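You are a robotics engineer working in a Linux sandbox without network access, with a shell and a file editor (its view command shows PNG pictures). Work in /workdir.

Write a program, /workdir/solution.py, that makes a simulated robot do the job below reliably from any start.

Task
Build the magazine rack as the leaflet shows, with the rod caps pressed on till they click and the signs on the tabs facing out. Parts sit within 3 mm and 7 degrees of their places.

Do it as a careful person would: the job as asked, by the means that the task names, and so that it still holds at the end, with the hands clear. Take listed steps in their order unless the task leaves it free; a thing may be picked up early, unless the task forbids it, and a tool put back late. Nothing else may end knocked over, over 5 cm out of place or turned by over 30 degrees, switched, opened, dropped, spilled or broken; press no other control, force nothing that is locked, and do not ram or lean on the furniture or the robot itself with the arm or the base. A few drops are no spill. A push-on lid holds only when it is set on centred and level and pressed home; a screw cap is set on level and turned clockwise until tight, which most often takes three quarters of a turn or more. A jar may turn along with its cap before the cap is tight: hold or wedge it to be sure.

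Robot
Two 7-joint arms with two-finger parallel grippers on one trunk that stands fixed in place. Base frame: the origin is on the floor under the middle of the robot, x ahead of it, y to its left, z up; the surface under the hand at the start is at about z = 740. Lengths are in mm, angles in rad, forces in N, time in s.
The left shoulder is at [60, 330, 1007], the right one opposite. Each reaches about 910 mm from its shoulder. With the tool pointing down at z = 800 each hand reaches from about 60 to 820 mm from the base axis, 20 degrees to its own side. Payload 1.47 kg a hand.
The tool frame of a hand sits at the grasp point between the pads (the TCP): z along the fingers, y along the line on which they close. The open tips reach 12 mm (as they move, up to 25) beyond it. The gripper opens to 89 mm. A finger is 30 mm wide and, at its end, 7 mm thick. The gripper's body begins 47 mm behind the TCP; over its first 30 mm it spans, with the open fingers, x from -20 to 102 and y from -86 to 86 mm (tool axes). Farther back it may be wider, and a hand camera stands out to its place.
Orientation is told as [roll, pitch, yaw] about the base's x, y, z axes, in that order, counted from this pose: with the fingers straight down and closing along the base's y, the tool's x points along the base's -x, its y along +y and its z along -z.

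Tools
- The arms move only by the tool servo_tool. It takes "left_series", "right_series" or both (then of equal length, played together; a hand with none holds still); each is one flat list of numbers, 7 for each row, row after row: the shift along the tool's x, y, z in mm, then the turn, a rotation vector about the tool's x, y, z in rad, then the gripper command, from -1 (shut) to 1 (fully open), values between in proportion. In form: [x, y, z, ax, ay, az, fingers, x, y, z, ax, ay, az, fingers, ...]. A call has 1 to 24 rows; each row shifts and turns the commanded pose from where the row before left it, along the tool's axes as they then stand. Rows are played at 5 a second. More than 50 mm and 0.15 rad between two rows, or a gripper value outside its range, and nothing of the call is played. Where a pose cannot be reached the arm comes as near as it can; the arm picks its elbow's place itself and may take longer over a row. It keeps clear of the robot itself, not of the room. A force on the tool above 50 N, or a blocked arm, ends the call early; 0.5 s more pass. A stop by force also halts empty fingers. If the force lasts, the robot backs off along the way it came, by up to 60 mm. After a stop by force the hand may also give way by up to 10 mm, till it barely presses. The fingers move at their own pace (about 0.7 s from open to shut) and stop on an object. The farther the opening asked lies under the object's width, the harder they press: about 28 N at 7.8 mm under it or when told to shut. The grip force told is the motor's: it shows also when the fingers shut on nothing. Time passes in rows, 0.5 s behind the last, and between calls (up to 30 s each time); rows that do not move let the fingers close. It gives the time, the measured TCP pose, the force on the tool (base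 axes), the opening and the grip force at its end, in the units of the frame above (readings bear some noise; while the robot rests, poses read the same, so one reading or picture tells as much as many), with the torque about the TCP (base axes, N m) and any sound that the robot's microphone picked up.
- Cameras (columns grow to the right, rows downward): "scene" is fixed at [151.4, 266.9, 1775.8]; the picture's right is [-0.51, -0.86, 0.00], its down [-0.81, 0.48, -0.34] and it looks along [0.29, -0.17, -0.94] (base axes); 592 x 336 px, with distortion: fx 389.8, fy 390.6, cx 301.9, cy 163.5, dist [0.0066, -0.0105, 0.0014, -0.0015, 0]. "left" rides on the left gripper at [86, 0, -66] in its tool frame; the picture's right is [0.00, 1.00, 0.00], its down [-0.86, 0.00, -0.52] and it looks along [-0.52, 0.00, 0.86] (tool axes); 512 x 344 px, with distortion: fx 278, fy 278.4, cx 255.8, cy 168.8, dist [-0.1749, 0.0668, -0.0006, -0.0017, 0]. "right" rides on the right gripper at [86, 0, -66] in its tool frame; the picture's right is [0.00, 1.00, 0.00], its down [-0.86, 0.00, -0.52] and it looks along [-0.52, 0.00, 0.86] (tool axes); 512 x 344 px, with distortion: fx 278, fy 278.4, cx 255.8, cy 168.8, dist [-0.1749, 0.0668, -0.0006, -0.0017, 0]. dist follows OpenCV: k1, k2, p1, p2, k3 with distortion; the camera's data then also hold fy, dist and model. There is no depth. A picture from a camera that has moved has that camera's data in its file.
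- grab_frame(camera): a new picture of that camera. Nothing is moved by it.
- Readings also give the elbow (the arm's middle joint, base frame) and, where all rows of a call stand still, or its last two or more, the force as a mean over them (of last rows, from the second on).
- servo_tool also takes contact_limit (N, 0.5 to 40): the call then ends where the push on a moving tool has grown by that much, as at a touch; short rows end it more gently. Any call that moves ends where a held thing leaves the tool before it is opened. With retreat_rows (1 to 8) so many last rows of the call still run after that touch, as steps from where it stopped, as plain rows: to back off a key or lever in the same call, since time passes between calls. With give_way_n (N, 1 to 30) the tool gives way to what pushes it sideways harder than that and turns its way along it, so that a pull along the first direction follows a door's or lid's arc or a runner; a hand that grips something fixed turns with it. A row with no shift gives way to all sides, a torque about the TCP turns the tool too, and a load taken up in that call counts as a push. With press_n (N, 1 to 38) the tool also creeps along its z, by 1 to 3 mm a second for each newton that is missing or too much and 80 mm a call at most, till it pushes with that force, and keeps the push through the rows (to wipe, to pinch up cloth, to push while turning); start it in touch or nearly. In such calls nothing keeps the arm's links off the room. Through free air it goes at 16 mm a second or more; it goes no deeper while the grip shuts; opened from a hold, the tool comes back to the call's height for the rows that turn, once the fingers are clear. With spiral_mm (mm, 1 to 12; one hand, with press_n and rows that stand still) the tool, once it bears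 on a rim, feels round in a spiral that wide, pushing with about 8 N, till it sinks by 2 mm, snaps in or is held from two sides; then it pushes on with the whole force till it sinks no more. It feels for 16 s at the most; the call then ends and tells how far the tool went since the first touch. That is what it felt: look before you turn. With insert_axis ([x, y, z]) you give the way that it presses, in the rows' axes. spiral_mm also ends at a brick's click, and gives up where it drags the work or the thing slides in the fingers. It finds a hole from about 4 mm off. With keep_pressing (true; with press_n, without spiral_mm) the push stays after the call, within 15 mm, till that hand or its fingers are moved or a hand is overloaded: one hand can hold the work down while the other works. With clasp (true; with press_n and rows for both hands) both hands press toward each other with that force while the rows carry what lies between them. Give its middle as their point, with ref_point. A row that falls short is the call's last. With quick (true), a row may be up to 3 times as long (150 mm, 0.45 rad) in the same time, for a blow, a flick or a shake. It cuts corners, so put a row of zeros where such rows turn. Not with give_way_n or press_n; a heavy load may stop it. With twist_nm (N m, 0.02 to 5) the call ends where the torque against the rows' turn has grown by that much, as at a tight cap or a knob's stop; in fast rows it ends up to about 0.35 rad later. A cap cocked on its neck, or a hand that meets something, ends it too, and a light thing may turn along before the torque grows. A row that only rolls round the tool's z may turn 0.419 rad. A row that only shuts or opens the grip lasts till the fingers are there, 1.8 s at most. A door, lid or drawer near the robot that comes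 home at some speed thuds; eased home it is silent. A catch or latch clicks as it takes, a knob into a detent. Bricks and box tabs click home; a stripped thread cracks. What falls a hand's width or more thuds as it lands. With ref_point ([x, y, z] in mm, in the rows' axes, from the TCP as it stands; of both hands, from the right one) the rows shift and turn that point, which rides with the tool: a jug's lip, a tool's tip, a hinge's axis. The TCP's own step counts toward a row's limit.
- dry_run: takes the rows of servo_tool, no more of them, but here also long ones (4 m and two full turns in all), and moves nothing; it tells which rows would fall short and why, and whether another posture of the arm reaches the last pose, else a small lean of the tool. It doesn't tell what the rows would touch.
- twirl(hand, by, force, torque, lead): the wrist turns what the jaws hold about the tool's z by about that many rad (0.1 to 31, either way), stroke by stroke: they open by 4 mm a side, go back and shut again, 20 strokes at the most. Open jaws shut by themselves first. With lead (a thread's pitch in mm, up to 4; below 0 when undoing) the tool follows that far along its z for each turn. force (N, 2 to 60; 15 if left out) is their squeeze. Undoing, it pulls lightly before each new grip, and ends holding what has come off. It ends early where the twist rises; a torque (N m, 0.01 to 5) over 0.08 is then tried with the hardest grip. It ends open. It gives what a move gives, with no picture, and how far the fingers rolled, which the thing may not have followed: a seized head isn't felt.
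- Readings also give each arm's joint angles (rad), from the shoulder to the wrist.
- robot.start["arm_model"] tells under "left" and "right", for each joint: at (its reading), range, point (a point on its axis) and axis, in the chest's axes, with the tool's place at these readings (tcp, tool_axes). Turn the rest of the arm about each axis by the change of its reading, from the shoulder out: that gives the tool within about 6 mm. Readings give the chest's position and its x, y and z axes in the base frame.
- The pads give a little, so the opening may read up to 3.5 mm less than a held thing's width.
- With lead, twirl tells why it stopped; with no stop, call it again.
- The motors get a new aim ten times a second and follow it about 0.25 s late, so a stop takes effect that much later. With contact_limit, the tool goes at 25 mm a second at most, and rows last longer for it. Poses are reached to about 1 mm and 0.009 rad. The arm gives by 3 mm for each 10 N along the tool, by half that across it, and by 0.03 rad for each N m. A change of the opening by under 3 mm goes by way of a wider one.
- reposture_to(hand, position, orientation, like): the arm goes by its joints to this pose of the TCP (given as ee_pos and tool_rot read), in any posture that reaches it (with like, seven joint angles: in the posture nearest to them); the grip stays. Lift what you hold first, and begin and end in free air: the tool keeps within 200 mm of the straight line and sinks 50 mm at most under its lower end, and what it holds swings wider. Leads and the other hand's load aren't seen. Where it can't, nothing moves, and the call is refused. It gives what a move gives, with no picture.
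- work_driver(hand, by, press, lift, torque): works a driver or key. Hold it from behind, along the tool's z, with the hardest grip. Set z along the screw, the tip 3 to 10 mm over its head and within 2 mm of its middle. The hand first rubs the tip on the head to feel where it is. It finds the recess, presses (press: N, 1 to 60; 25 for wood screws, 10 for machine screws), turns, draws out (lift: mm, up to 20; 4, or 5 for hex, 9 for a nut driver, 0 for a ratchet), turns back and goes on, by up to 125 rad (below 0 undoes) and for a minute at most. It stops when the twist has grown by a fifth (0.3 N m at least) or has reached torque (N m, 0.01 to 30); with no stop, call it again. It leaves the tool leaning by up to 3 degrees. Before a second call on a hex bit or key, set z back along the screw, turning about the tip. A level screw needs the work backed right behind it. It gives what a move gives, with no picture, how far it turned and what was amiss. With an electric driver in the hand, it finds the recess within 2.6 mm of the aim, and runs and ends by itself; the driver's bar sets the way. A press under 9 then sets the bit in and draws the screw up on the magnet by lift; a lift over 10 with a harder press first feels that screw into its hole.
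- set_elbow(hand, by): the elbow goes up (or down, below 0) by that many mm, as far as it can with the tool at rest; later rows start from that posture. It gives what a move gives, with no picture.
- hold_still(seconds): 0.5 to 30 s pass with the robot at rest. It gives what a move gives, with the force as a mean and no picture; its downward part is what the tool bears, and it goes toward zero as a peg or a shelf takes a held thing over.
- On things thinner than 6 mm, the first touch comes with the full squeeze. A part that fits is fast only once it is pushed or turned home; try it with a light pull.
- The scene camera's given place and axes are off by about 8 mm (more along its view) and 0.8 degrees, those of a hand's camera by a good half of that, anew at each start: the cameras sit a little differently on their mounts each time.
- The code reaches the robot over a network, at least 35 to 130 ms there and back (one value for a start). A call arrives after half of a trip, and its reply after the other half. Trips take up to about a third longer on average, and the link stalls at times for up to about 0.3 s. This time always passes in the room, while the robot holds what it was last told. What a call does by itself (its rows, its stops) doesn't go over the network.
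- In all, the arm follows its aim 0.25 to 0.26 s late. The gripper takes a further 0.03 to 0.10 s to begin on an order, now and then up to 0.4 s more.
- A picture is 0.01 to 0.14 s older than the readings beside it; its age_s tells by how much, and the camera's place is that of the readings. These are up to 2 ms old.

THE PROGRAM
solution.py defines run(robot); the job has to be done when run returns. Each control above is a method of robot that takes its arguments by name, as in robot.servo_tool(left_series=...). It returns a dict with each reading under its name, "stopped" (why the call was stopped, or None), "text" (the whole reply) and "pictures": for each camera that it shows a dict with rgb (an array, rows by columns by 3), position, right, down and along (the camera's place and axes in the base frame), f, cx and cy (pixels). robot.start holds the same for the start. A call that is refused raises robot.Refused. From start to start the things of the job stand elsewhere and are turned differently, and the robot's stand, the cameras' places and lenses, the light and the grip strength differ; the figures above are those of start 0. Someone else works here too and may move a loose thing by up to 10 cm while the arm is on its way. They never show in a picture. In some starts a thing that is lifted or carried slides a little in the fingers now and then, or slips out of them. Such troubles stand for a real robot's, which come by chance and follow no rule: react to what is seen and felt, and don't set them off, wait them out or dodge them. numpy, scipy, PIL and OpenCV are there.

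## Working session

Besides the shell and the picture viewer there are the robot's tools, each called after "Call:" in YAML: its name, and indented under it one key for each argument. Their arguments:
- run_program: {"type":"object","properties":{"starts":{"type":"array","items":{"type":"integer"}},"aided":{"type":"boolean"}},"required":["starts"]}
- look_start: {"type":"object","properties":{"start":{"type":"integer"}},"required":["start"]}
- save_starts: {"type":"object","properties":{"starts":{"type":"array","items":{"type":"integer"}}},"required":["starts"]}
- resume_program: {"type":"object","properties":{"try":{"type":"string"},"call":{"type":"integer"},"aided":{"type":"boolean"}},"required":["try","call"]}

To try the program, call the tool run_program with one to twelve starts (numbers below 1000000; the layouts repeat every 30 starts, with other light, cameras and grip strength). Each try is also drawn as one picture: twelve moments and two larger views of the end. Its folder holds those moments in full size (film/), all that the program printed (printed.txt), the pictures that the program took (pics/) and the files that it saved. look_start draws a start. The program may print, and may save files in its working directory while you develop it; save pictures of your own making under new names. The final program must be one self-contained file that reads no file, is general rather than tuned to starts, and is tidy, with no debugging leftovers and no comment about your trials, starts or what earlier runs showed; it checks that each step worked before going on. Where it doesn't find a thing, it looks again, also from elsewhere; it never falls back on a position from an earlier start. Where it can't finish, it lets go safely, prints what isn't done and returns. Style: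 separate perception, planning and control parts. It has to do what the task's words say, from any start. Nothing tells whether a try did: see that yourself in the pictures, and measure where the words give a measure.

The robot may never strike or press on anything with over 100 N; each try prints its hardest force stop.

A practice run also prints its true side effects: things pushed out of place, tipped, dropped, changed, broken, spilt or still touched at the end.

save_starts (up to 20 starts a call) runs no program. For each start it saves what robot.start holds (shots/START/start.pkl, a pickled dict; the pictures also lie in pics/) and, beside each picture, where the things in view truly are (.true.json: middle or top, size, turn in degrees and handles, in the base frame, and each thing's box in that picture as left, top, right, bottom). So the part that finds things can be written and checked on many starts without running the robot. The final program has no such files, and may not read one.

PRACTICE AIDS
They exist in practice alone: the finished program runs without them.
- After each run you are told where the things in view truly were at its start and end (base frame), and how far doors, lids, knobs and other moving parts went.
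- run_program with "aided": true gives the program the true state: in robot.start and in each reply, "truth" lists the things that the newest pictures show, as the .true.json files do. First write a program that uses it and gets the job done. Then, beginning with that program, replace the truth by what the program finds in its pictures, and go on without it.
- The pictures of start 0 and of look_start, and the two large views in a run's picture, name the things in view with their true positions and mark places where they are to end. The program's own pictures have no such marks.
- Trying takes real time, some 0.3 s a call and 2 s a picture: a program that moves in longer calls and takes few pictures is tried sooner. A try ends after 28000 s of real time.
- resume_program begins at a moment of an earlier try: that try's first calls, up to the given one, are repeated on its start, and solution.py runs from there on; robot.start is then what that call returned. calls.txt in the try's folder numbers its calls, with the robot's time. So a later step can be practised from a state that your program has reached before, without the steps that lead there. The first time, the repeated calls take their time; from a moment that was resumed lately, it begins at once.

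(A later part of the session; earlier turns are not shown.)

```bash
cd /workdir && cat src/4_things.py
```

```text
# ---------------------------------------------------------------------------------------------
# Perception: the base and the calibration of the cameras on it
# ---------------------------------------------------------------------------------------------

def slot_rectangles():
    """(x, y, length, width) of the base's slots."""
    return ([(SLOT_X, k * SLOT_PITCH, *SLOT_SIZE) for k in range(-2, 3)]
            + [(TAB_SLOT_X, (k - 1.5) * SLOT_PITCH, *TAB_SLOT_SIZE) for k in range(4)])


def rectangle_outline(x, y, length, width, sense, step):
    pieces = []
    for side in (-1, 1):
        dx, dy = length / 2 - 2, width / 2 - 2
        pieces.append(edge((x - dx, y + side * width / 2, 0), (x + dx, y + side * width / 2, 0),
                           (0, side * sense, 0), step[0]))
        pieces.append(edge((x + side * length / 2, y - dy, 0), (x + side * length / 2, y + dy, 0),
                           (side * sense, 0, 0), step[1]))
    return joined(pieces)


BASE_RIM = rectangle_outline(0, 0, *BASE_SIZE[:2], 1, (12, 8))
BASE_OUTLINE = joined([BASE_RIM, *(rectangle_outline(*slot, -1, (16, 5)) for slot in slot_rectangles())])
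BASE_SHAPE = Shape(lambda eye: BASE_OUTLINE, BRIGHT)


def hidden_by(box, points, eye):
    """Which points lie in or behind a box, given by its lowest and highest corner."""
    shares = (box[:, None] - points) / (eye - points + 1e-9)
    enter, leave = shares.min(0).max(1), shares.max(0).min(1)
    return (leave > np.maximum(enter, 0)) & (enter < 1)


def base_shape(boxes):
    """What the parts that stand in these boxes leave to be seen of the base."""
    def outline(eye):
        hidden = np.zeros(len(BASE_OUTLINE.points), bool)
        for box in boxes:
            hidden |= hidden_by(box, BASE_OUTLINE.points, eye)
        return BASE_OUTLINE.only(~hidden)
    return Shape(outline, BRIGHT)


def box_round(plate, slot):
    """The room that a plate takes up in its slot, however it leans."""
    reach = plate.thickness / 2 + 0.05 * plate.height
    corners = slot @ grid((-plate.length / 2 - 2, plate.length / 2 + 2), (-reach, reach), (-1, plate.height - 8))
    return np.array([corners.min(0), corners.max(0)])


def relief(grey, valid):
    """Brightness against that of the surroundings, so that shadows count for little."""
    level = np.log(np.maximum(grey, 0) + 10).astype(np.float32)
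    weight = valid.astype(np.float32)
    around = cv2.GaussianBlur(level * weight, (0, 0), 4) / (cv2.GaussianBlur(weight, (0, 0), 4) + 1e-6)
    return np.clip(cv2.GaussianBlur(level, (0, 0), 0.7) - around, -0.3, 0.3) * weight


def base_pattern(yaw, cell):
    """The base as it looks from above when turned so."""
    steps = span(184, cell / 2)
    x, y, _ = (at(yaw=yaw).inv() @ grid(steps, steps)).T
    grey = np.where((np.abs(x) < BASE_SIZE[0] / 2) & (np.abs(y) < BASE_SIZE[1] / 2), 170.0, 80.0)
    for slot_x, slot_y, length, width in slot_rectangles():
        grey[(np.abs(x - slot_x) < length / 2) & (np.abs(y - slot_y) < width / 2)] = 60
    grey = cv2.GaussianBlur(grey.reshape(len(steps), -1), (0, 0), 0.8)[::2, ::2]
    return relief(grey, np.ones_like(grey))


def find_base(view, height=MAT_Z + BASE_SIZE[2]):
    """Searches a whole picture for the base."""
    cell = 2.0
    xs, ys = view.pose.p[0] + span(420, cell), view.pose.p[1] + span(560, cell)
    colours, valid = view.from_above(at(z=height), xs, ys)
    picture = relief(colours @ BRIGHT, valid)
    best = Found(Pose(), -np.inf)
    for yaw in span(45, 1.5):
        pattern = base_pattern(yaw, cell)
        match = cv2.matchTemplate(picture, pattern, cv2.TM_CCORR)
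        row, column = np.array(np.unravel_index(match.argmax(), match.shape)) + len(pattern) // 2
        if match.max() > best.quality:
            best = Found(at(xs[row], ys[column], height, yaw=yaw), match.max())
    return fit([view], BASE_SHAPE, best.pose, (5, 5, 8, 0.5, 0.5, 2))


def refit_base(views, shape, rack):
    """The base near where it stood."""
    return fit(views, shape, rack, (3, 3, 0, 0, 0, 1), reaches=(8, 4, 2.5, 1.5))


def refind_base(views, shape, rack):
    """The base where it stood or, if it fits clearly better there, anywhere around."""
    near = refit_base(views, shape, rack)
    poses = [rack @ at(yaw=yaw) for yaw in span(15, 1.5)]
    candidates = distinct(search(views, shape, poses, grid(span(110, 2.5), span(110, 2.5))), (10, 10, 9), 8)
    far = max((refit_base(views, shape, rough.pose) for rough in candidates), key=lambda found: found.quality)
    return far if far.quality > near.quality + 0.1 else near


def calibrate(views, rack):
    """Finds the cameras' mounting errors and the base's pose from pictures of the base from several sides."""
    cameras = list(dict.fromkeys(view.camera for view in views))
    on_rim = (np.arange(len(BASE_OUTLINE.points)) < len(BASE_RIM.points)).astype(int)
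    level = at(*rack.p, yaw=rack.yaw)
    slack = np.r_[20, 20, 10, 5e-4, 5e-4, 0.05, np.tile([6, 6, 6, 0.01, 0.01, 0.01, 0.4, 0.4], len(cameras))]
    values = np.r_[np.zeros(6), *(np.r_[camera.mount_error, 0, 0] for camera in cameras)]

    def share_of(trial, camera):
        return trial[6:].reshape(-1, 8)[cameras.index(camera)]

    def apply():
        for camera in cameras:
            camera.mount_error = share_of(values, camera)[:6]
        for view in views:
            view.update()

    def misses(trial):
        points = level.nudged(trial) @ BASE_OUTLINE.points
        result = []
        for view, (pixels, normal, found, _) in zip(views, edges):
            own = share_of(trial, view.camera)
            projected = view.project(points, (view.tool @ CAMERA_MOUNT).nudged(own))
            result.append((((projected - pixels) * normal).sum(1) + own[6 + on_rim])[found])
        return np.concatenate(result)

    apply()
    rough = [next(search([view], BASE_SHAPE, [rack], grid(span(14, 1), span(14, 1)))).pose for view in views]
    poses = [fit([view], BASE_SHAPE, pose, (5, 5, 8, 1, 1, 1)).pose for view, pose in zip(views, rough)]
    for reach in (2.5, 2.5, 2, 1.5):
        edges = [nearby_edges(view, BASE_OUTLINE.placed(pose), BRIGHT, reach) for view, pose in zip(views, poses)]
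        for softness in (3, 1, 0.3):
            values = solve(misses, values, slack, softness, worth=150 * len(views))
        apply()
        poses = [level.nudged(values)] * len(views)
    shown = sum(shown.sum() for *_, shown in edges)
    return Found(poses[0], np.sum(np.abs(misses(values)) < 0.7) / max(shown, 1))


# ---------------------------------------------------------------------------------------------
# Perception: the loose parts
# ---------------------------------------------------------------------------------------------

class Colour(NamedTuple):
    hue: float
    hue_slack: float
    least_saturation: float
    tint: tuple

    def matches(self, rgb, leeway=0.0):
        hue, saturation, value = cv2.cvtColor(np.float32(rgb).reshape(1, -1, 3), cv2.COLOR_RGB2HSV)[0].T
        like = np.abs((hue - self.hue + 180) % 360 - 180) < self.hue_slack
        return (like & (saturation > self.least_saturation - leeway) & (value > 15)).reshape(np.shape(rgb)[:-1])


COLOURS = {
    "red": Colour(0, 12, 0.6, (1, -0.6, -0.4)),
    "green": Colour(115, 40, 0.35, (-0.5, 1, -0.5)),
    "pink": Colour(345, 25, 0.27, (0.7, -1, 0.3)),
    "yellow": Colour(44, 14, 0.7, (0.6, 0.4, -1)),
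    "blue": Colour(213, 22, 0.5, (-1, 0, 1)),
}
WOOD = (0.7, 0, -0.7)


def grey_of_mat(views, mat):
    """The colour in which pictures show the grey project board beside the base."""
    beside = mat @ grid(span(150, 20), (-140, -125, 125, 140))
    colours = np.concatenate([view.colours(beside) for view in views])
    colours = colours[colours.sum(1) > 60]
    return np.median(colours / colours.mean(1, keepdims=True), axis=0)


def plate_vertices(plate):
    return np.array([(x, side * plate.thickness / 2, z) for x, z in plate.outline for side in (-1, 1)], float)


def round_vertices(profile):
    turns = np.linspace(0, 2 * np.pi, 20, endpoint=False)
    return np.array([(radius * np.cos(turn), y, radius * np.sin(turn)) for y, radius in profile for turn in turns])


def body_shape(bodies, step, tint=None, shown=None):
    """A thing made of convex bodies; `shown` picks the points of its outline that nothing covers."""
    def outline(eye):
        whole = joined([silhouette(vertices, eye, step) for vertices in bodies])
        return whole.only(shown(*whole.points.T)) if shown else whole
    return Shape(outline, tint)


def top_edge_shape(plate, tint):
    """The narrow upper face of a standing board, which shows even among other boards."""
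    top = plate.outline[2:-2]
    half = plate.thickness / 2
    outline = joined([edge((a[0], side * half, a[1]), (b[0], side * half, b[1]), (0, side, 0), 6)
                      for a, b in zip(top, top[1:]) for side in (-1, 1)])
    return Shape(lambda eye: outline, tint)


def face_shape(plate, step):
    """The face of a flat part that is turned toward the eye."""
    def outline(eye):
        y = np.sign(eye[1]) * plate.thickness / 2
        corners = plate.outline
        return joined([edge((a[0], y, a[1]), (b[0], y, b[1]), unit(np.array([b[1] - a[1], 0, a[0] - b[0]])), step)
                       for a, b in zip(corners, corners[1:] + corners[:1])])
    return Shape(outline)


def distinct(candidates, apart, count):
    """The first few of the candidates that do not lie on an earlier one."""
    kept = []
    for candidate in candidates:
        if all((np.abs(other.pose.step_to(candidate.pose)[:3]) > apart).any() for other in kept):
            kept.append(candidate)
            if len(kept) == count:
                break
    return kept


def colour_spots(view, colour, plane):
    """Where patches of a colour lie on a plane, in its frame; the purest and largest come first."""
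    for leeway in (0, 0.1, 0.2):
        mask = cv2.morphologyEx(np.uint8(colour.matches(view.rgb, leeway)) * view.free, cv2.MORPH_OPEN, np.ones((3, 3)))
        _, _, sizes, centres = cv2.connectedComponentsWithStats(mask)
        areas = sizes[:, cv2.CC_STAT_AREA]
        yield from (view.on_plane(centres[k], plane) for k in np.argsort(-areas) if k and 30 < areas[k] < 5000)


def best_fits(views, shape, candidates, slack):
    fits = [fit(views, shape, candidate.pose, slack) for candidate in candidates]
    for f in fits: note('cand', P6(f.pose), round(f.quality, 2))
    return sorted((found for found in fits if found.quality > GOOD_FIT), key=lambda found: -found.quality)


def find_boards(views, mat, part):
    """Boards that stand on the project board, left of the base."""
    near = BASE_SIZE[1] / 2 + 10
    shifts = grid(span(96, 8), np.arange(near, near + 350))
    candidates = distinct(search(views, part.at_rest, [mat], shifts), (300, 15, 9), 4)
    return best_fits(views, part.at_rest, candidates, (3, 2, 1, 0, 0, 1))


def find_rods(views, mat, part):
    """Rods that lie on their rests, right of the base."""
    shifts = grid(span(170, 2), span(90, 3) - BASE_SIZE[1] / 2 - ROD_LENGTH - 70, [ROD_REST])
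    candidates = distinct(search(views, part.at_rest, [mat], shifts), (15, 300, 9), 3)
    return best_fits(views, part.at_rest, candidates, (2, 3, 1, 0.5, 0, 1))


def find_coloured(views, mat, part):
    """Small parts of one colour that lie or stand on the project board, right of the base."""
    level = mat @ at(z=part.height)
    spots = [Found(level @ Pose(spot), 1) for view in views for spot in colour_spots(view, part.colour, level)
             if -550 < spot[1] < -BASE_SIZE[1] / 2 - 15 and abs(spot[0]) < 220]
    candidates = []
    for spot, _ in distinct(spots, (8, 8, 9), 6):
        poses = [spot @ at(yaw=part.yaw + turn) @ Pose(-part.middle) for turn in span(10, 10)]
        candidates.append(next(search(views, part.at_rest, poses, grid(span(12, 1), span(12, 1)))))
    return best_fits(views, part.at_rest, distinct(candidates, (10, 10, 9), 4), (2, 2, 0.5, 0.5, 0, 4))


def find_carried(view, part, guess):
    """A part between the fingers, where it may have slid and turned."""
    pads = part.grasp @ at(z=tip_reach(part.width) - 8)
    poses = [guess @ pads @ at(pitch=turn) @ pads.inv() for turn in part.turns]
    rough = next(search([view], part.carried, poses, part.slides))
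    fits = (fit([view], part.carried, pose, part.play, reaches=(6, 4, 2.5, 1.5)) for pose in (guess, rough.pose))
    unmoved, moved = fits
    note('   carried', P6(guess.inv() @ unmoved.pose), round(unmoved.quality, 2), P6(guess.inv() @ moved.pose), round(moved.quality, 2))
    return moved if moved.quality > unmoved.quality + 0.05 else unmoved


def sign_pattern(view, poses):
    """The sign on a tab's face for each of its poses, freed of the picture's brightness and contrast."""
    xs, zs = span(10.5, 0.7), SIGN_Z + span(11.2, 0.7)
    face = grid(xs, [TAB.thickness / 2], zs)
    pixels = view.project(np.array([pose @ face for pose in poses]))
    pattern = np.log(view.sample(view.rgb @ LUMA, pixels) + 10).reshape(len(poses), len(xs), len(zs))
    pattern = ndimage.gaussian_filter(pattern, (0, 0.7, 0.7)) - ndimage.gaussian_filter(pattern, (0, 2, 2))
    return unit(pattern.reshape(len(poses), -1))


def follow_sign(view, sign, guess):
    """A tab between the fingers, by its sign as it looked when the tab was taken."""
    def moved(x, y, z, roll):
        return guess @ at(x, y, z + SIGN_Z, roll=roll) @ at(z=-SIGN_Z)

    def patterns(trials):
        return sign_pattern(view, [moved(*trial) for trial in trials])

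    trials = np.insert(grid(span(4, 0.8), np.arange(-14, 4, 0.7), span(12, 4)), 0, 0, axis=1)
    best = trials[np.argmax(patterns(trials) @ sign)]
    reluctance = np.diag([1e-2, 2e-3, 4e-4, 2e-3])
    for _ in range(12):
        slopes = (patterns(best + 0.25 * np.eye(4)) - patterns(best - 0.25 * np.eye(4))) / 0.5
        best = best + np.linalg.solve(slopes @ slopes.T + reluctance,
                                      slopes @ (sign - patterns([best])[0]) - reluctance @ best)
    return Found(moved(*best), patterns([best])[0] @ sign)


def find_along(views, shape, place, reach):
    """A part of the rack that may have shifted across the boards."""
    rough = next(search(views, shape, [place], grid([0], span(reach, 0.5))))
    return fit(views, shape, rough.pose, (0.5, 2, 0.5, 0, 0, 0.3))
```

```bash
cd /workdir && cat src/5_plan.py src/6_control.py
```

```text
# ---------------------------------------------------------------------------------------------
# Planning: poses of the tool, grasps and places
# ---------------------------------------------------------------------------------------------

SHOULDERS = {"left": np.array([60.0, 330.0]), "right": np.array([60.0, -330.0])}
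CAMERA_DIP = 58.8                  # how far the camera looks below the level when the fingers point down
DIP = 4.5                          # how deep a tilted plate's corner goes into its slot at first
PRESSED_IN = 0.6                   # how much lower a corner reads than the face on which it has stopped


def tool_at(place, yaw, lean=0.0):
    """Fingers down, with the camera looking toward the yaw; a lean swings both that way."""
    return at(*place, pitch=-lean, yaw=yaw) @ FINGERS_DOWN


def viewpoint(target, apart, yaw, dip):
    """The tool's pose from which its camera looks at a point."""
    axes = (tool_at((0, 0, 0), yaw, CAMERA_DIP - dip) @ CAMERA_MOUNT).axes
    return Pose(np.array(target) - apart * axes[:, 2], axes) @ CAMERA_MOUNT.inv()


def upright_posture(side, tool):
    """Rough joint angles for a pose, with the elbow over the line from the shoulder to the hand."""
    dx, dy = tool.p[:2] - SHOULDERS[side]
    sense = 1 if side == "right" else -1
    azimuth = np.arctan2(dy, dx)
    wrist = (sense * (azimuth - np.radians(tool.yaw))) % (2 * np.pi) - np.pi
    return [float(sense * azimuth), 0.0, 0.0, 2.0, 0.0, 1.1, float(wrist)]


def pinch(point, yaw, lean, width, depth):
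    """The tool's pose in which the shut fingers' tips reach so far past a point."""
    return tool_at(point, yaw, lean) @ at(z=depth - tip_reach(width))


class Part(NamedTuple):
    """How a kind of part is found and taken."""
    name: str
    finder: Callable
    lookouts: list                 # sets of viewpoints in the rack's frame, to be tried in turn
    at_rest: Shape
    carried: Shape
    grasp: Pose                    # the tool in the part's frame
    depth: float                   # how far down over it the fingers come
    width: float                   # between them
    opening: float
    slides: np.ndarray = None      # the shifts that it may make between the pads,
    turns: tuple = (0,)            # its turns there,
    play: tuple = None             # and the slack for fitting it there
    colour: Colour = None
    middle: np.ndarray = None      # of its coloured patch, in its frame
    height: float = 0.0            # of that middle over the project board
    yaw: float = 0.0


DOWNWARD = grid(zs=np.arange(-14, 3.1, 0.5))


def board_part(plate, tint, depth):
    lookouts = [[viewpoint((x, y, 110), apart, 180, 80) for y in ys]
                for x, apart, ys in ((0, 270, (170, 260, 350)), (30, 300, (400, 300, 200)))]
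    return Part(plate.name, find_boards, lookouts, top_edge_shape(plate, tint), face_shape(plate, 6),
                grasp=pinch((0, 0, plate.height), 180, 0, plate.thickness, depth),
                depth=depth, width=plate.thickness, opening=22,
                slides=grid(span(15, 1.5), [0], span(21, 1.5)), turns=span(12, 0.75), play=(2, 0.3, 2, 0.2, 1, 0.1))


def rod_part():
    bodies = [round_vertices(ROD_SHAFT), round_vertices(ROD_HEAD)]
    lookouts = [[viewpoint((70, -275, 0), 250, 90, 75)],
                [viewpoint((0, -300, 0), 330, 90, 80), viewpoint((60, -300, 0), 330, 130, 70)]]
    return Part("rod", find_rods, lookouts,
                body_shape(bodies, 4, WOOD), body_shape(bodies, 3, None, lambda x, y, z: (y > 80) | (np.hypot(x, z) > 5)),
                grasp=pinch((0, -18.5, 0), 90, 25, 22, 9), depth=20, width=22, opening=40,
                slides=DOWNWARD, turns=span(12, 0.75), play=(0.1, 0.1, 1.5, 2, 0, 1))


def cap_part():
    red = COLOURS["red"]
    body = [round_vertices(CAP_BODY)]
    lookouts = [[viewpoint((-20, -260, 0), 240, 270, 55)], [viewpoint((20, -250, 0), 320, 250, 60)]]
    return Part("rod cap", find_coloured, lookouts, body_shape(body, 2, red.tint), body_shape(body, 2),
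                grasp=pinch((0, 16.5, 0), 270, 8, 22, 3.8), depth=20, width=22, opening=40,
                slides=DOWNWARD, play=(0.5, 1.5, 1.5, 0.5, 0, 1), colour=red, middle=np.array([0, 11.0, 0]), height=11)


def tab_part(name):
    colour = COLOURS[name]
    body = [plate_vertices(TAB)]
    lookouts = [[viewpoint((-105, -250, 0), 270, 0, 66)], [viewpoint((-90, -240, 0), 340, -25, 68)]]
    return Part(f"{name} tab", find_coloured, lookouts,
                body_shape(body, 2, colour.tint, lambda x, y, z: z > 12), None,
                grasp=pinch((0, 6, TAB.height), -90, 13, TAB.length, 22), depth=20, width=TAB.length, opening=48,
                colour=colour, middle=np.array([0, 0, 24.0]), height=24, yaw=90)


def squared_by_pads(part, held):
    """The pads centre a part and set it square; it keeps only its shift and its turn in their plane."""
    return Pose().nudged(Pose().step_to(held @ part.grasp) * (1, 0, 1, 0, 1, 0)) @ part.grasp.inv()


# The end boards stand between the dividers and keep the knuckles from coming down farther over these.
BOARD_PARTS = {DIVIDER: board_part(DIVIDER, BRIGHT, 19.5), END_BOARD: board_part(END_BOARD, None, 34)}
FIRM_DEPTH, SHALLOW_DEPTH = 34.0, 16.5
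ROD_PART = rod_part()
CAP_PART = cap_part()
HEAD_END = body_shape([round_vertices(ROD_HEAD)], 2, None, lambda x, y, z: y < -5)
CAP_END = body_shape([round_vertices(CAP_BODY)], 2, CAP_PART.colour.tint, lambda x, y, z: y > 8)

# (target on the rack, distance, yaw, dip)
CALIBRATION_SIGHTS = {
    "left": (((30, -50, 0), 300, 180, 58), ((-50, 50, 0), 270, 180, 85), ((0, 0, 0), 330, 270, 85),
             ((0, 30, 0), 330, 235, 55), ((0, -30, 0), 330, 115, 70)),
    "right": (((0, 0, 0), 330, 170, 85), ((50, -50, 0), 300, 130, 60), ((-50, -50, 0), 290, 90, 74),
              ((0, 0, 0), 330, 90, 45)),
}
OVER_ALL = END_BOARD.height + 45   # with the TCP so high over the base, a hand and a small part clear every board
CLEAR_OF_RACK = -210.0             # and right of this y they pass beside it
INSPECTION = at(SLOT_X, 2 * SLOT_PITCH, END_BOARD.height - 5)
INSPECTOR = viewpoint((SLOT_X, 30, 120), 420, 90, 40)
WATCH_POST = viewpoint((SLOT_X, -100, 40), 320, 90, 75)
TOP_VIEW, LEFT_VIEW, RIGHT_VIEW = (viewpoint((SLOT_X, y, 100), 300, 180, 85) for y in (40, 115, -115))
PARKING = {"left": tool_at((0, 230, 290), 180), "right": tool_at((0, -400, 290), 90)}
# The boards hide most of the base from above; these places show its rim.
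BASE_FROM_RIGHT = [INSPECTOR, viewpoint((-30, -100, 0), 420, 90, 62)]
BASE_FROM_FRONT = [viewpoint((-130, -40, 0), 330, 0, 66), viewpoint((-130, 30, 0), 380, 0, 72)]


def board_slot(index):
    return at(SLOT_X, index * SLOT_PITCH)


def tab_slot(index):
    """Counted from the left; a tab's y axis points out of its sign."""
    return at(TAB_SLOT_X, (1.5 - index) * SLOT_PITCH, yaw=90)


def rod_place(end):
    """At the near (-1) or far (1) end of the boards."""
    return at(SLOT_X + end * HOLE_X, min(END_BOARD_SLOTS) * SLOT_PITCH - END_BOARD.thickness / 2, HOLE_Z - SLOT_DEPTH)


def cap_place(rod):
    return rod @ at(y=ROD_LENGTH - CAP_BORE_DEPTH)


def tilted_in(slot, plate, inset, across, lift, tilt):
    """A plate with one lower corner dipped into its slot, when the lift is 0; it tilts about the slot's rim."""
    rim = np.array([-plate.length / 2, 0, DIP])
    return slot @ at(rim[0] + inset, across, lift, pitch=-tilt) @ Pose(-rim)


def next_try(misses):
    """Where across a slot to try, given the places at which the plate stood on the rim."""
    spots = span(5, 0.1)
    belief = (1 + (spots / 0.8) ** 2) ** -1.5
    for miss in misses:
        belief *= 1 - 0.8 * np.exp(-0.5 * ((spots - miss) / 0.55) ** 2)
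    return spots[ndimage.gaussian_filter1d(belief, 6).argmax()]


def route(start, end):
    """The corners of a way in the rack's frame: up, across and down. Right of the rack it may stay lower."""
    def raised(pose, height=None):
        return pose.shifted(UP * max(0.0, (height or (OVER_ALL if pose.p[1] > CLEAR_OF_RACK else 110)) - pose.p[2]))

    up, down = raised(start), raised(end)
    if (up.p[1] > CLEAR_OF_RACK) == (down.p[1] > CLEAR_OF_RACK):
        return [up, down, end]
    border = up.nudged(up.step_to(down) * (CLEAR_OF_RACK - up.p[1]) / (down.p[1] - up.p[1]))
    return [up, raised(border, OVER_ALL), down, end]


# ---------------------------------------------------------------------------------------------
# Control: the hands
# ---------------------------------------------------------------------------------------------

MAX_ROWS = 24


class Link:
    """The robot, with its hands, its newest readings and the sounds that it has heard."""

    def __init__(self, robot):
        self.robot = robot
        self.readings = dict(robot.start)
        self.sounds = ""
        self.hands = Hand(self, "left"), Hand(self, "right")

    def call(self, tool, **arguments):
        try:
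            reply = getattr(self.robot, tool)(**arguments)
        except self.robot.Refused as refusal:
            raise Trouble(f"the robot refused {tool}: {refusal}") from refusal
        self.readings.update(reply)
        self.sounds += str(reply.get("heard") or "")
        return reply

    def play(self, moves, **options):
        """Runs one hand or both through poses, one to a row. Tells why they were stopped, if they were."""
        for first in range(0, max(map(len, moves.values())), MAX_ROWS):
            ways = {hand: [hand.aim, *stations[first:first + MAX_ROWS]] for hand, stations in moves.items()}
            series = {f"{hand.side}_series": hand.rows(way) for hand, way in ways.items()}
            stopped = self.call("servo_tool", **series, **options)["stopped"]
            if not stopped and any(distance(hand.pose, way[-1]) > 15 for hand, way in ways.items()):
                stopped = "out of reach"
            for hand, way in ways.items():
                hand.aim = nearest_on(way, hand.pose) if stopped else way[-1]
            for hand in self.hands:
                hand.check_load(stopped)
            if stopped:
                return stopped
        return None

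    def together(self, targets, rows, **options):
        """Moves both hands at once, each in a straight line."""
        return self.play({hand: between(hand.aim, target, rows) for hand, target in targets.items()}, **options)


def between(start, end, count):
    way = start.step_to(end)
    return [start.nudged(way * (k + 1) / count) for k in range(count)]


def nearest_on(way, tool):
    """The commanded pose after a stop: it lies on the rows' line, as far along as the tool got."""
    behind = way[0].shifted(10 * unit(way[0].p - way[1].p))
    line = [pose for a, b in zip([behind, *way], way) for pose in between(a, b, int(10 * distance(a, b)) + 5)]
    nearest = min(line, key=lambda pose: distance(pose, tool))
    return nearest if distance(nearest, tool) < 4 else tool


class Load:
    """A part between the fingers."""

    def __init__(self, part, held, home):
        self.part = part
        self.held = held           # its pose in the tool's frame
        self.home = home           # where it was taken
        self.sign = None           # the pattern on it, if it is a tab


class Hand:
    """One arm with its gripper and camera."""

    def __init__(self, link, side):
        self.link, self.side = link, side
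        self.camera = Camera()
        self.aim = self.pose
        self.opening = FULL_GAP
        self.load = None

    def reading(self, name):
        return self.link.readings[f"{self.side}_{name}"]

    @property
    def pose(self):
        return at(*self.reading("ee_pos"), *np.degrees(self.reading("tool_rot"))) @ FINGERS_DOWN

    @property
    def gap(self):
        return self.reading("finger_gap")

    def holds(self, part):
        return -3.5 < self.gap - part.width < 2

    def check_load(self, stopped):
        told = f"({self.side} hand): the held thing left" in (stopped or "")
        if self.load and not self.opening and (told or not self.holds(self.load.part)):
            part, self.load = self.load.part, None
            self.open_to(part.opening)
            self.open_to(part.opening)
            raise Lost(f"the {part.name} has left the fingers")

    @property
    def load_pose(self):
        return self.pose @ self.load.held

    def bringing(self, place):
        """The tool's pose that brings the load to a place."""
        return place @ self.load.held.inv()

    def look(self):
        picture = self.link.call("grab_frame", camera=self.side)["pictures"][self.side]
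        return View(picture, self.camera, self.pose, self.gap)

    def rows(self, way):
        grip = 2 * self.opening / FULL_GAP - 1
        return [float(value) for a, b in zip(way, way[1:]) for value in (*a.step_to(b), grip)]

    def _stations(self, waypoints, step, most=np.inf):
        stations = []
        for start, end in zip((self.aim, *waypoints), waypoints):
            turn = np.linalg.norm(start.step_to(end)[3:])
            count = max(distance(start, end) / step, turn / min(0.14, step / 150))
            stations += between(start, end, int(min(most, np.ceil(count - 1e-3))))
        return stations or [self.aim]

    def go(self, *waypoints, step=40, rest=0):
        """Moves through free air in straight lines, by `step` mm a row.

        The tool scatters about its commanded pose, so each arrival corrects only a share of what it is off.
        """
        stopped = self.link.play({self: self._stations(waypoints, step) + [waypoints[-1]] * rest})
        if stopped:
            raise Trouble(f"the {self.side} hand did not get through: {stopped}")
        self.aim = self.aim.nudged(0.35 * self.aim.step_to(self.pose))

    def close_in(self, target, way, distances):
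        """Goes to a pose in stages, from a direction, to arrive more exactly."""
        for apart in (*distances, 0):
            self.go(target.shifted(apart * np.asarray(way)), step=20)

    def feel(self, target, limit, step, **options):
        """Moves until the push on the hand has grown by the limit. Tells whether it met something."""
        return bool(self.link.play({self: self._stations([target], step, MAX_ROWS)}, contact_limit=limit, **options))

    def open_to(self, opening, rest=2):
        self.opening = opening
        self.link.play({self: [self.aim] * rest})

    def swing_to(self, target):
        """Goes to a pose by the joints and takes a posture with the elbow up."""
        angles = Rotation.from_matrix(target.axes @ FINGERS_DOWN.axes).as_euler("xyz")
        reply = self.link.call("reposture_to", hand=self.side, position=target.p.tolist(),
                               orientation=angles.tolist(), like=upright_posture(self.side, target))
        self.aim = self.pose
        if reply["stopped"]:
            raise Trouble(f"the {self.side} arm was stopped: {reply['stopped']}")
```

```bash
cd /workdir && sed -n 1,290p src/7_steps.py
```

```text
# ---------------------------------------------------------------------------------------------
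# The job, step by step
# ---------------------------------------------------------------------------------------------

class Builder:
    """Knows the hands, where the rack stands and what is in it, and does the leaflet's steps."""

    def __init__(self, robot):
        self.link = Link(robot)
        self.left, self.right = self.link.hands
        self.tab_hand = None
        self.rack = self.mat = None
        self.sightings = {}
        self.boards = {}
        self.tabs = []

    def travel(self, hand, target, opening=None, step=40, rest=0):
        """Takes a hand over everything to a pose. Its fingers move only once they are up."""
        corners = [self.rack @ pose for pose in route(self.rack.inv() @ hand.aim, self.rack.inv() @ target)]
        if opening not in (None, hand.opening):
            if distance(hand.aim, corners[0]) > 5:
                hand.go(corners.pop(0), step=step)
            hand.opening = opening
        hand.go(*corners, step=step, rest=rest)

    def look_from(self, hand, viewpoint_on_rack):
        self.travel(hand, self.rack @ viewpoint_on_rack, opening=None if hand.load else FULL_GAP, rest=2)
        return hand.look()

    def park(self, hand):
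        self.travel(hand, self.mat @ at(z=BASE_SIZE[2]) @ PARKING[hand.side])

    # Step 1: the base -------------------------------------------------------------------------

    def survey_base(self):
        for hand in (self.left, self.right):
            hand.go(hand.aim.shifted((0, 0, max(0.0, TABLE_Z + 340 - hand.aim.p[2]))))
        self.right.swing_to(tool_at((400, -400, TABLE_Z + 340), 120))
        overviews = [viewpoint((x, y, MAT_Z), 450, 180, 80) for x, y in ((450, 130), (450, 330), (400, -70))]
        self.left.swing_to(overviews[0])
        for overview in overviews:
            self.left.go(overview)
            views = [self.left.look()]
            self.rack, quality = find_base(views[0])
            if quality > GOOD_FIT:
                break
        else:
            raise Trouble("the base is not to be seen")
        for hand in (self.left, self.right):
            views += [self.look_from(hand, viewpoint(*sight)) for sight in CALIBRATION_SIGHTS[hand.side]]
            self.rack, quality = calibrate(views, self.rack)
            self.mat = self.rack @ at(z=-BASE_SIZE[2])
            note('cal', P6(self.rack), quality, hand.camera.mount_error * [1, 1, 1, 1e3, 1e3, 1e3])
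            if quality < GOOD_FIT:
                raise Trouble("the pictures of the base do not agree")
            hand.camera.grey = grey_of_mat([view for view in views if view.camera is hand.camera], self.mat)
            if hand is self.left:
                self.park(hand)

    def follow_base(self, hand, view, noise=0.9):
        """Keeps up with the base, which stands loose. Tells whether the picture showed it about where it was."""
        boxes = [box_round(plate, board_slot(index)) for index, plate in self.boards.items()]
        shape = base_shape(boxes + [box_round(TAB, tab_slot(index)) for index in self.tabs])
        found = first = refit_base([view], shape, self.rack)
        if found.quality < GOOD_FIT:
            note('base lost', found.quality)
            lookouts = BASE_FROM_FRONT if hand is self.tab_hand else BASE_FROM_RIGHT
            found = refind_base([self.look_from(hand, lookout) for lookout in lookouts], shape, self.rack)
        note('base', P6(self.rack.inv() @ found.pose)[[0, 1, 5]], round(found.quality, 2))
        if found.quality < GOOD_FIT:
            raise Trouble("the base is not to be seen")
        corners = grid((-130, 130), (-80, 80))
        shift = np.linalg.norm(found.pose @ corners - self.rack @ corners, axis=1).max()
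        if shift > noise:
            self.rack = found.pose
        return found is first and shift < 5

    # Taking and leaving parts -----------------------------------------------------------------

    def sight(self, hand, part):
        """Where such a part lies, from an earlier look or a new one."""
        known = self.sightings.setdefault(part.name, [])
        for lookout in part.lookouts:
            if not known:
                known += part.finder([self.look_from(hand, place) for place in lookout], self.mat, part)
        if not known:
            raise Trouble(f"no {part.name} is to be seen")
        return known.pop(0).pose

    def fetch(self, hand, part):
        """Takes a part and lifts it out of its holder."""
        for _ in range(4):
            place = self.sight(hand, part)
            above = (place @ part.grasp).shifted((part.depth + 35) * UP)
            self.travel(hand, above, opening=part.opening, rest=2)
            place, quality = fit([hand.look()], part.at_rest, place, (1.5, 1.5, 0.3, 0, 0, 1))
            note('close', part.name, P6(self.rack.inv() @ place), round(quality, 2))
            if quality > FAIR_FIT and self.grip(hand, part, place):
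                hand.load = Load(part, squared_by_pads(part, hand.pose.inv() @ place), place)
                if part.carried is None:
                    view = hand.look()
                    hand.load.sign = sign_pattern(view, [view.tool @ hand.load.held])[0]
                hand.go(hand.aim.shifted(25 * UP), step=10)
                return
            hand.go(above)
            self.sightings[part.name].clear()
        raise Trouble(f"the {part.name} could not be taken")

    def grip(self, hand, part, place):
        """Shuts the fingers on a part; a little higher, if they catch on its holder."""
        grasp = place @ part.grasp
        hand.close_in(grasp.shifted((part.depth + 8) * UP), UP, (12,))
        if hand.feel(grasp, limit=5, step=4):
            note('grip blocked', P6(grasp.inv() @ hand.pose))
            return False
        for lift in (0, 1, 2):
            if lift:
                hand.go(grasp.shifted(lift * UP))
            hand.open_to(0)
            note('grip', lift, hand.gap, P6(grasp.inv() @ hand.pose))
            if hand.holds(part):
                return True
            hand.open_to(part.opening)
        return False

    def measure_load(self, hand, view):
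        """Finds how the part lies between the fingers. Tells whether the picture showed it."""
        load, tool = hand.load, view.tool if view.camera is hand.camera else hand.pose
        guess = tool @ load.held
        found = find_carried(view, load.part, guess) if load.sign is None else follow_sign(view, load.sign, guess)
        note('held', P6(guess.inv() @ found.pose), round(found.quality, 2))
        if found.quality > FAIR_FIT:
            load.held = tool.inv() @ found.pose
        return found.quality > FAIR_FIT

    def release(self, hand, opening=None):
        """Lets a standing part settle between barely opened fingers before they leave it."""
        hand.open_to(hand.load.part.width + 3.5, rest=4)
        hand.load = None
        if opening:
            hand.open_to(opening)
        hand.go(hand.aim.shifted(48 * UP), step=10)

    def leave(self, hand):
        """Lets go of a rod's head or of a cap."""
        hand.load = None
        hand.open_to(ROD_PART.opening)
        hand.go(hand.aim @ at(z=-50), step=15)

    # Steps 2, 3 and 6: flat parts into slots --------------------------------------------------

    def dip_corner(self, hand, plate, slot, unsure):
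        """Feels for the slot with a lower corner of the tilted plate. Gives where across it went in, if it did.

        A stop on the rim tells the corner's true height, which corrects its place along the unsure direction.
        """
        def corner():
            return slot.inv() @ hand.load_pose @ (-plate.length / 2, 0, 0)

        misses = []
        for _ in range(8):
            across = next_try(misses)
            over, dipped = (hand.bringing(tilted_in(slot, plate, plate.inset, across, lift, plate.tilt))
                            for lift in (DIP + 2.5, 0))
            hand.close_in(over, UP, () if misses else (8, 4))
            blocked = hand.feel(dipped, limit=3, step=0.7)
            note('peck', round(across, 2), blocked, corner().round(2), hand.reading('wrist_force'))
            if not blocked or corner()[2] < 1.7 - DIP:
                return across
            error = corner()[2] + PRESSED_IN
            if abs(error) > 2.5:
                break
            if not misses:
                hand.load.held = hand.pose.inv() @ hand.load_pose.shifted(-error * unsure / unsure[2])
            misses.append(corner()[1])
        return None

    def enter_slot(self, hand, plate, slot, unsure=UP):
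        """Dips one corner into the slot, slides it to the slot's end and lowers the other. Tells whether it is in."""
        across = self.dip_corner(hand, plate, slot, unsure)
        if across is None:
            return False
        wall = hand.feel(hand.bringing(tilted_in(slot, plate, -2, across, 0, plate.tilt)), limit=3, step=0.7)
        inset = (slot.inv() @ hand.aim @ hand.load.held @ (-plate.length / 2, 0, DIP))[0] + plate.length / 2
        note('wall', wall, round(inset, 2), hand.reading('wrist_force'))
        lift = -1 - plate.last_tilt / 3.5
        for slack in (0, 0.6):
            hand.feel(hand.bringing(tilted_in(slot, plate, inset + slack, across, lift, plate.last_tilt)), limit=6, step=1.2)
            note('level', P6(slot.inv() @ hand.load_pose), hand.reading('wrist_force'), hand.reading('torque'))
            if (slot.inv() @ hand.load_pose @ (plate.length / 2, 0, 0))[2] > -1.4:
                return False
        return True

    def inspect_board(self):
        """Shows the carried board to the right camera."""
        hand = self.left
        shown = hand.bringing(self.rack @ INSPECTION)
        hand.go(hand.aim.shifted(UP * (shown.p[2] - hand.aim.p[2])), shown, step=30, rest=2)
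        view = self.look_from(self.right, INSPECTOR)
        self.follow_base(self.right, view)
        seen = self.measure_load(hand, view)
        hand.load.held = squared_by_pads(hand.load.part, hand.load.held)
        return seen

    def grip_afresh(self, hand, plate, place):
        """Stands a board that hangs low in the fingers on the base and grips it deeper."""
        hand.go(hand.bringing(place @ at(z=10)))
        if hand.feel(hand.bringing(place @ at(z=-8)), limit=4, step=1.5):
            hand.open_to(plate.thickness + 4, rest=4)
            hand.feel(place @ pinch((0, 0, plate.height), 180, 0, plate.thickness, FIRM_DEPTH), limit=6, step=4)
            hand.open_to(0)
            hand.load.held = squared_by_pads(hand.load.part, hand.pose.inv() @ place)
            note('afresh', P6(hand.load.part.grasp @ hand.load.held), hand.gap)
        hand.go(hand.aim.shifted(25 * UP), step=10)

    def set_board(self, plate, index):
        hand, part = self.left, BOARD_PARTS[plate]
        self.travel(self.right, self.rack @ INSPECTOR)
        self.fetch(hand, part)
        for _ in range(4):
            if not self.inspect_board():
                continue
            slot = self.rack @ board_slot(index)
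            hand.go(*(hand.bringing(slot @ at(z=height)) for height in (DIVIDER.height + 5, 25)), step=30)
            if plate.height - (hand.load.held.inv() @ (0, 0, tip_reach(0)))[2] < SHALLOW_DEPTH:
                self.grip_afresh(hand, plate, slot @ at(y=-10))
            if self.enter_slot(hand, plate, slot):
                hand.feel(hand.aim.shifted(-12 * UP), limit=10, step=1.2)
                note('seated', P6(slot.inv() @ hand.load_pose), hand.reading('wrist_force'), hand.reading('torque'))
                if (slot.inv() @ hand.load_pose).p[2] < 2.7 - SLOT_DEPTH:
                    self.release(hand, part.opening)
                    self.boards[index] = plate
                    return
        raise Trouble(f"the {part.name} does not go into its slot")

    def choose_tab_hand(self):
        """The tabs are set from the robot's side, by the arm that has more room there."""
        self.park(self.left)
        self.park(self.right)
        self.tab_hand = self.left if self.rack.p[1] < 135 else self.right
        if self.tab_hand is self.left:
            self.right.go(tool_at((450, -600, TABLE_Z + 340), 90))
        self.tab_hand.swing_to(self.rack @ tool_at((-60, -150, 310), 0))

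    def set_tab(self, index, colour):
        if not self.tab_hand:
            self.choose_tab_hand()
        hand, part = self.tab_hand, tab_part(colour)
        self.fetch(hand, part)
        for attempt in range(5):
            hover = hand.bringing(self.rack @ tab_slot(index) @ at(z=DIP + 10 + 3 * attempt))
            if distance(hand.aim, hover) > 40:
                self.travel(hand, hover, step=30, rest=2)
            else:
                hand.go(hand.aim.shifted(12 * UP), hover, step=10, rest=2)
            view = hand.look()
            if self.measure_load(hand, view) and self.follow_base(hand, view, noise=0):
                if self.enter_slot(hand, TAB, self.rack @ tab_slot(index), unsure=hand.load_pose.p - view.pose.p):
                    self.release(hand)
                    if not self.press_tab(index):
                        raise Lost(f"the {part.name} has not stayed in its slot")
                    self.tabs.append(index)
                    if index and not self.press_tab(index - 1):
                        raise Trouble("the tab beside it has left its slot")
                    return
        raise Trouble(f"the {part.name} does not go into its slot")

    def press_tab(self, index):
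        """Pushes a tab home with the shut fingers. The height at which they stop tells whether it is there."""
        hand = self.tab_hand
        on_top = self.rack @ tab_slot(index) @ pinch((0, 6, TAB.height - SLOT_DEPTH), -90, 13, 0, 1.4)
        hand.opening = 0
        hand.go(on_top.shifted(22 * UP), on_top.shifted(12 * UP), step=15, rest=2)
        for limit in (5, 10, 15):
            met = hand.feel(on_top.shifted(-7 * UP), limit=limit, step=1.2)
            too_high = hand.pose.p[2] - on_top.p[2]
            note('pressed', index, met, (hand.pose.p - on_top.p).round(2), hand.reading('wrist_force'))
            if too_high < 1.3:
                break
        hand.go(on_top.shifted(22 * UP), step=15)
        if too_high > 2.5:
            raise Trouble("a tab is jammed in its slot")
        return too_high > -3

    # Step 4: the rods -------------------------------------------------------------------------

    def thread_rod(self, end):
        hand = self.right
        self.park(self.left)
        self.follow_base(hand, self.look_from(hand, WATCH_POST))
```

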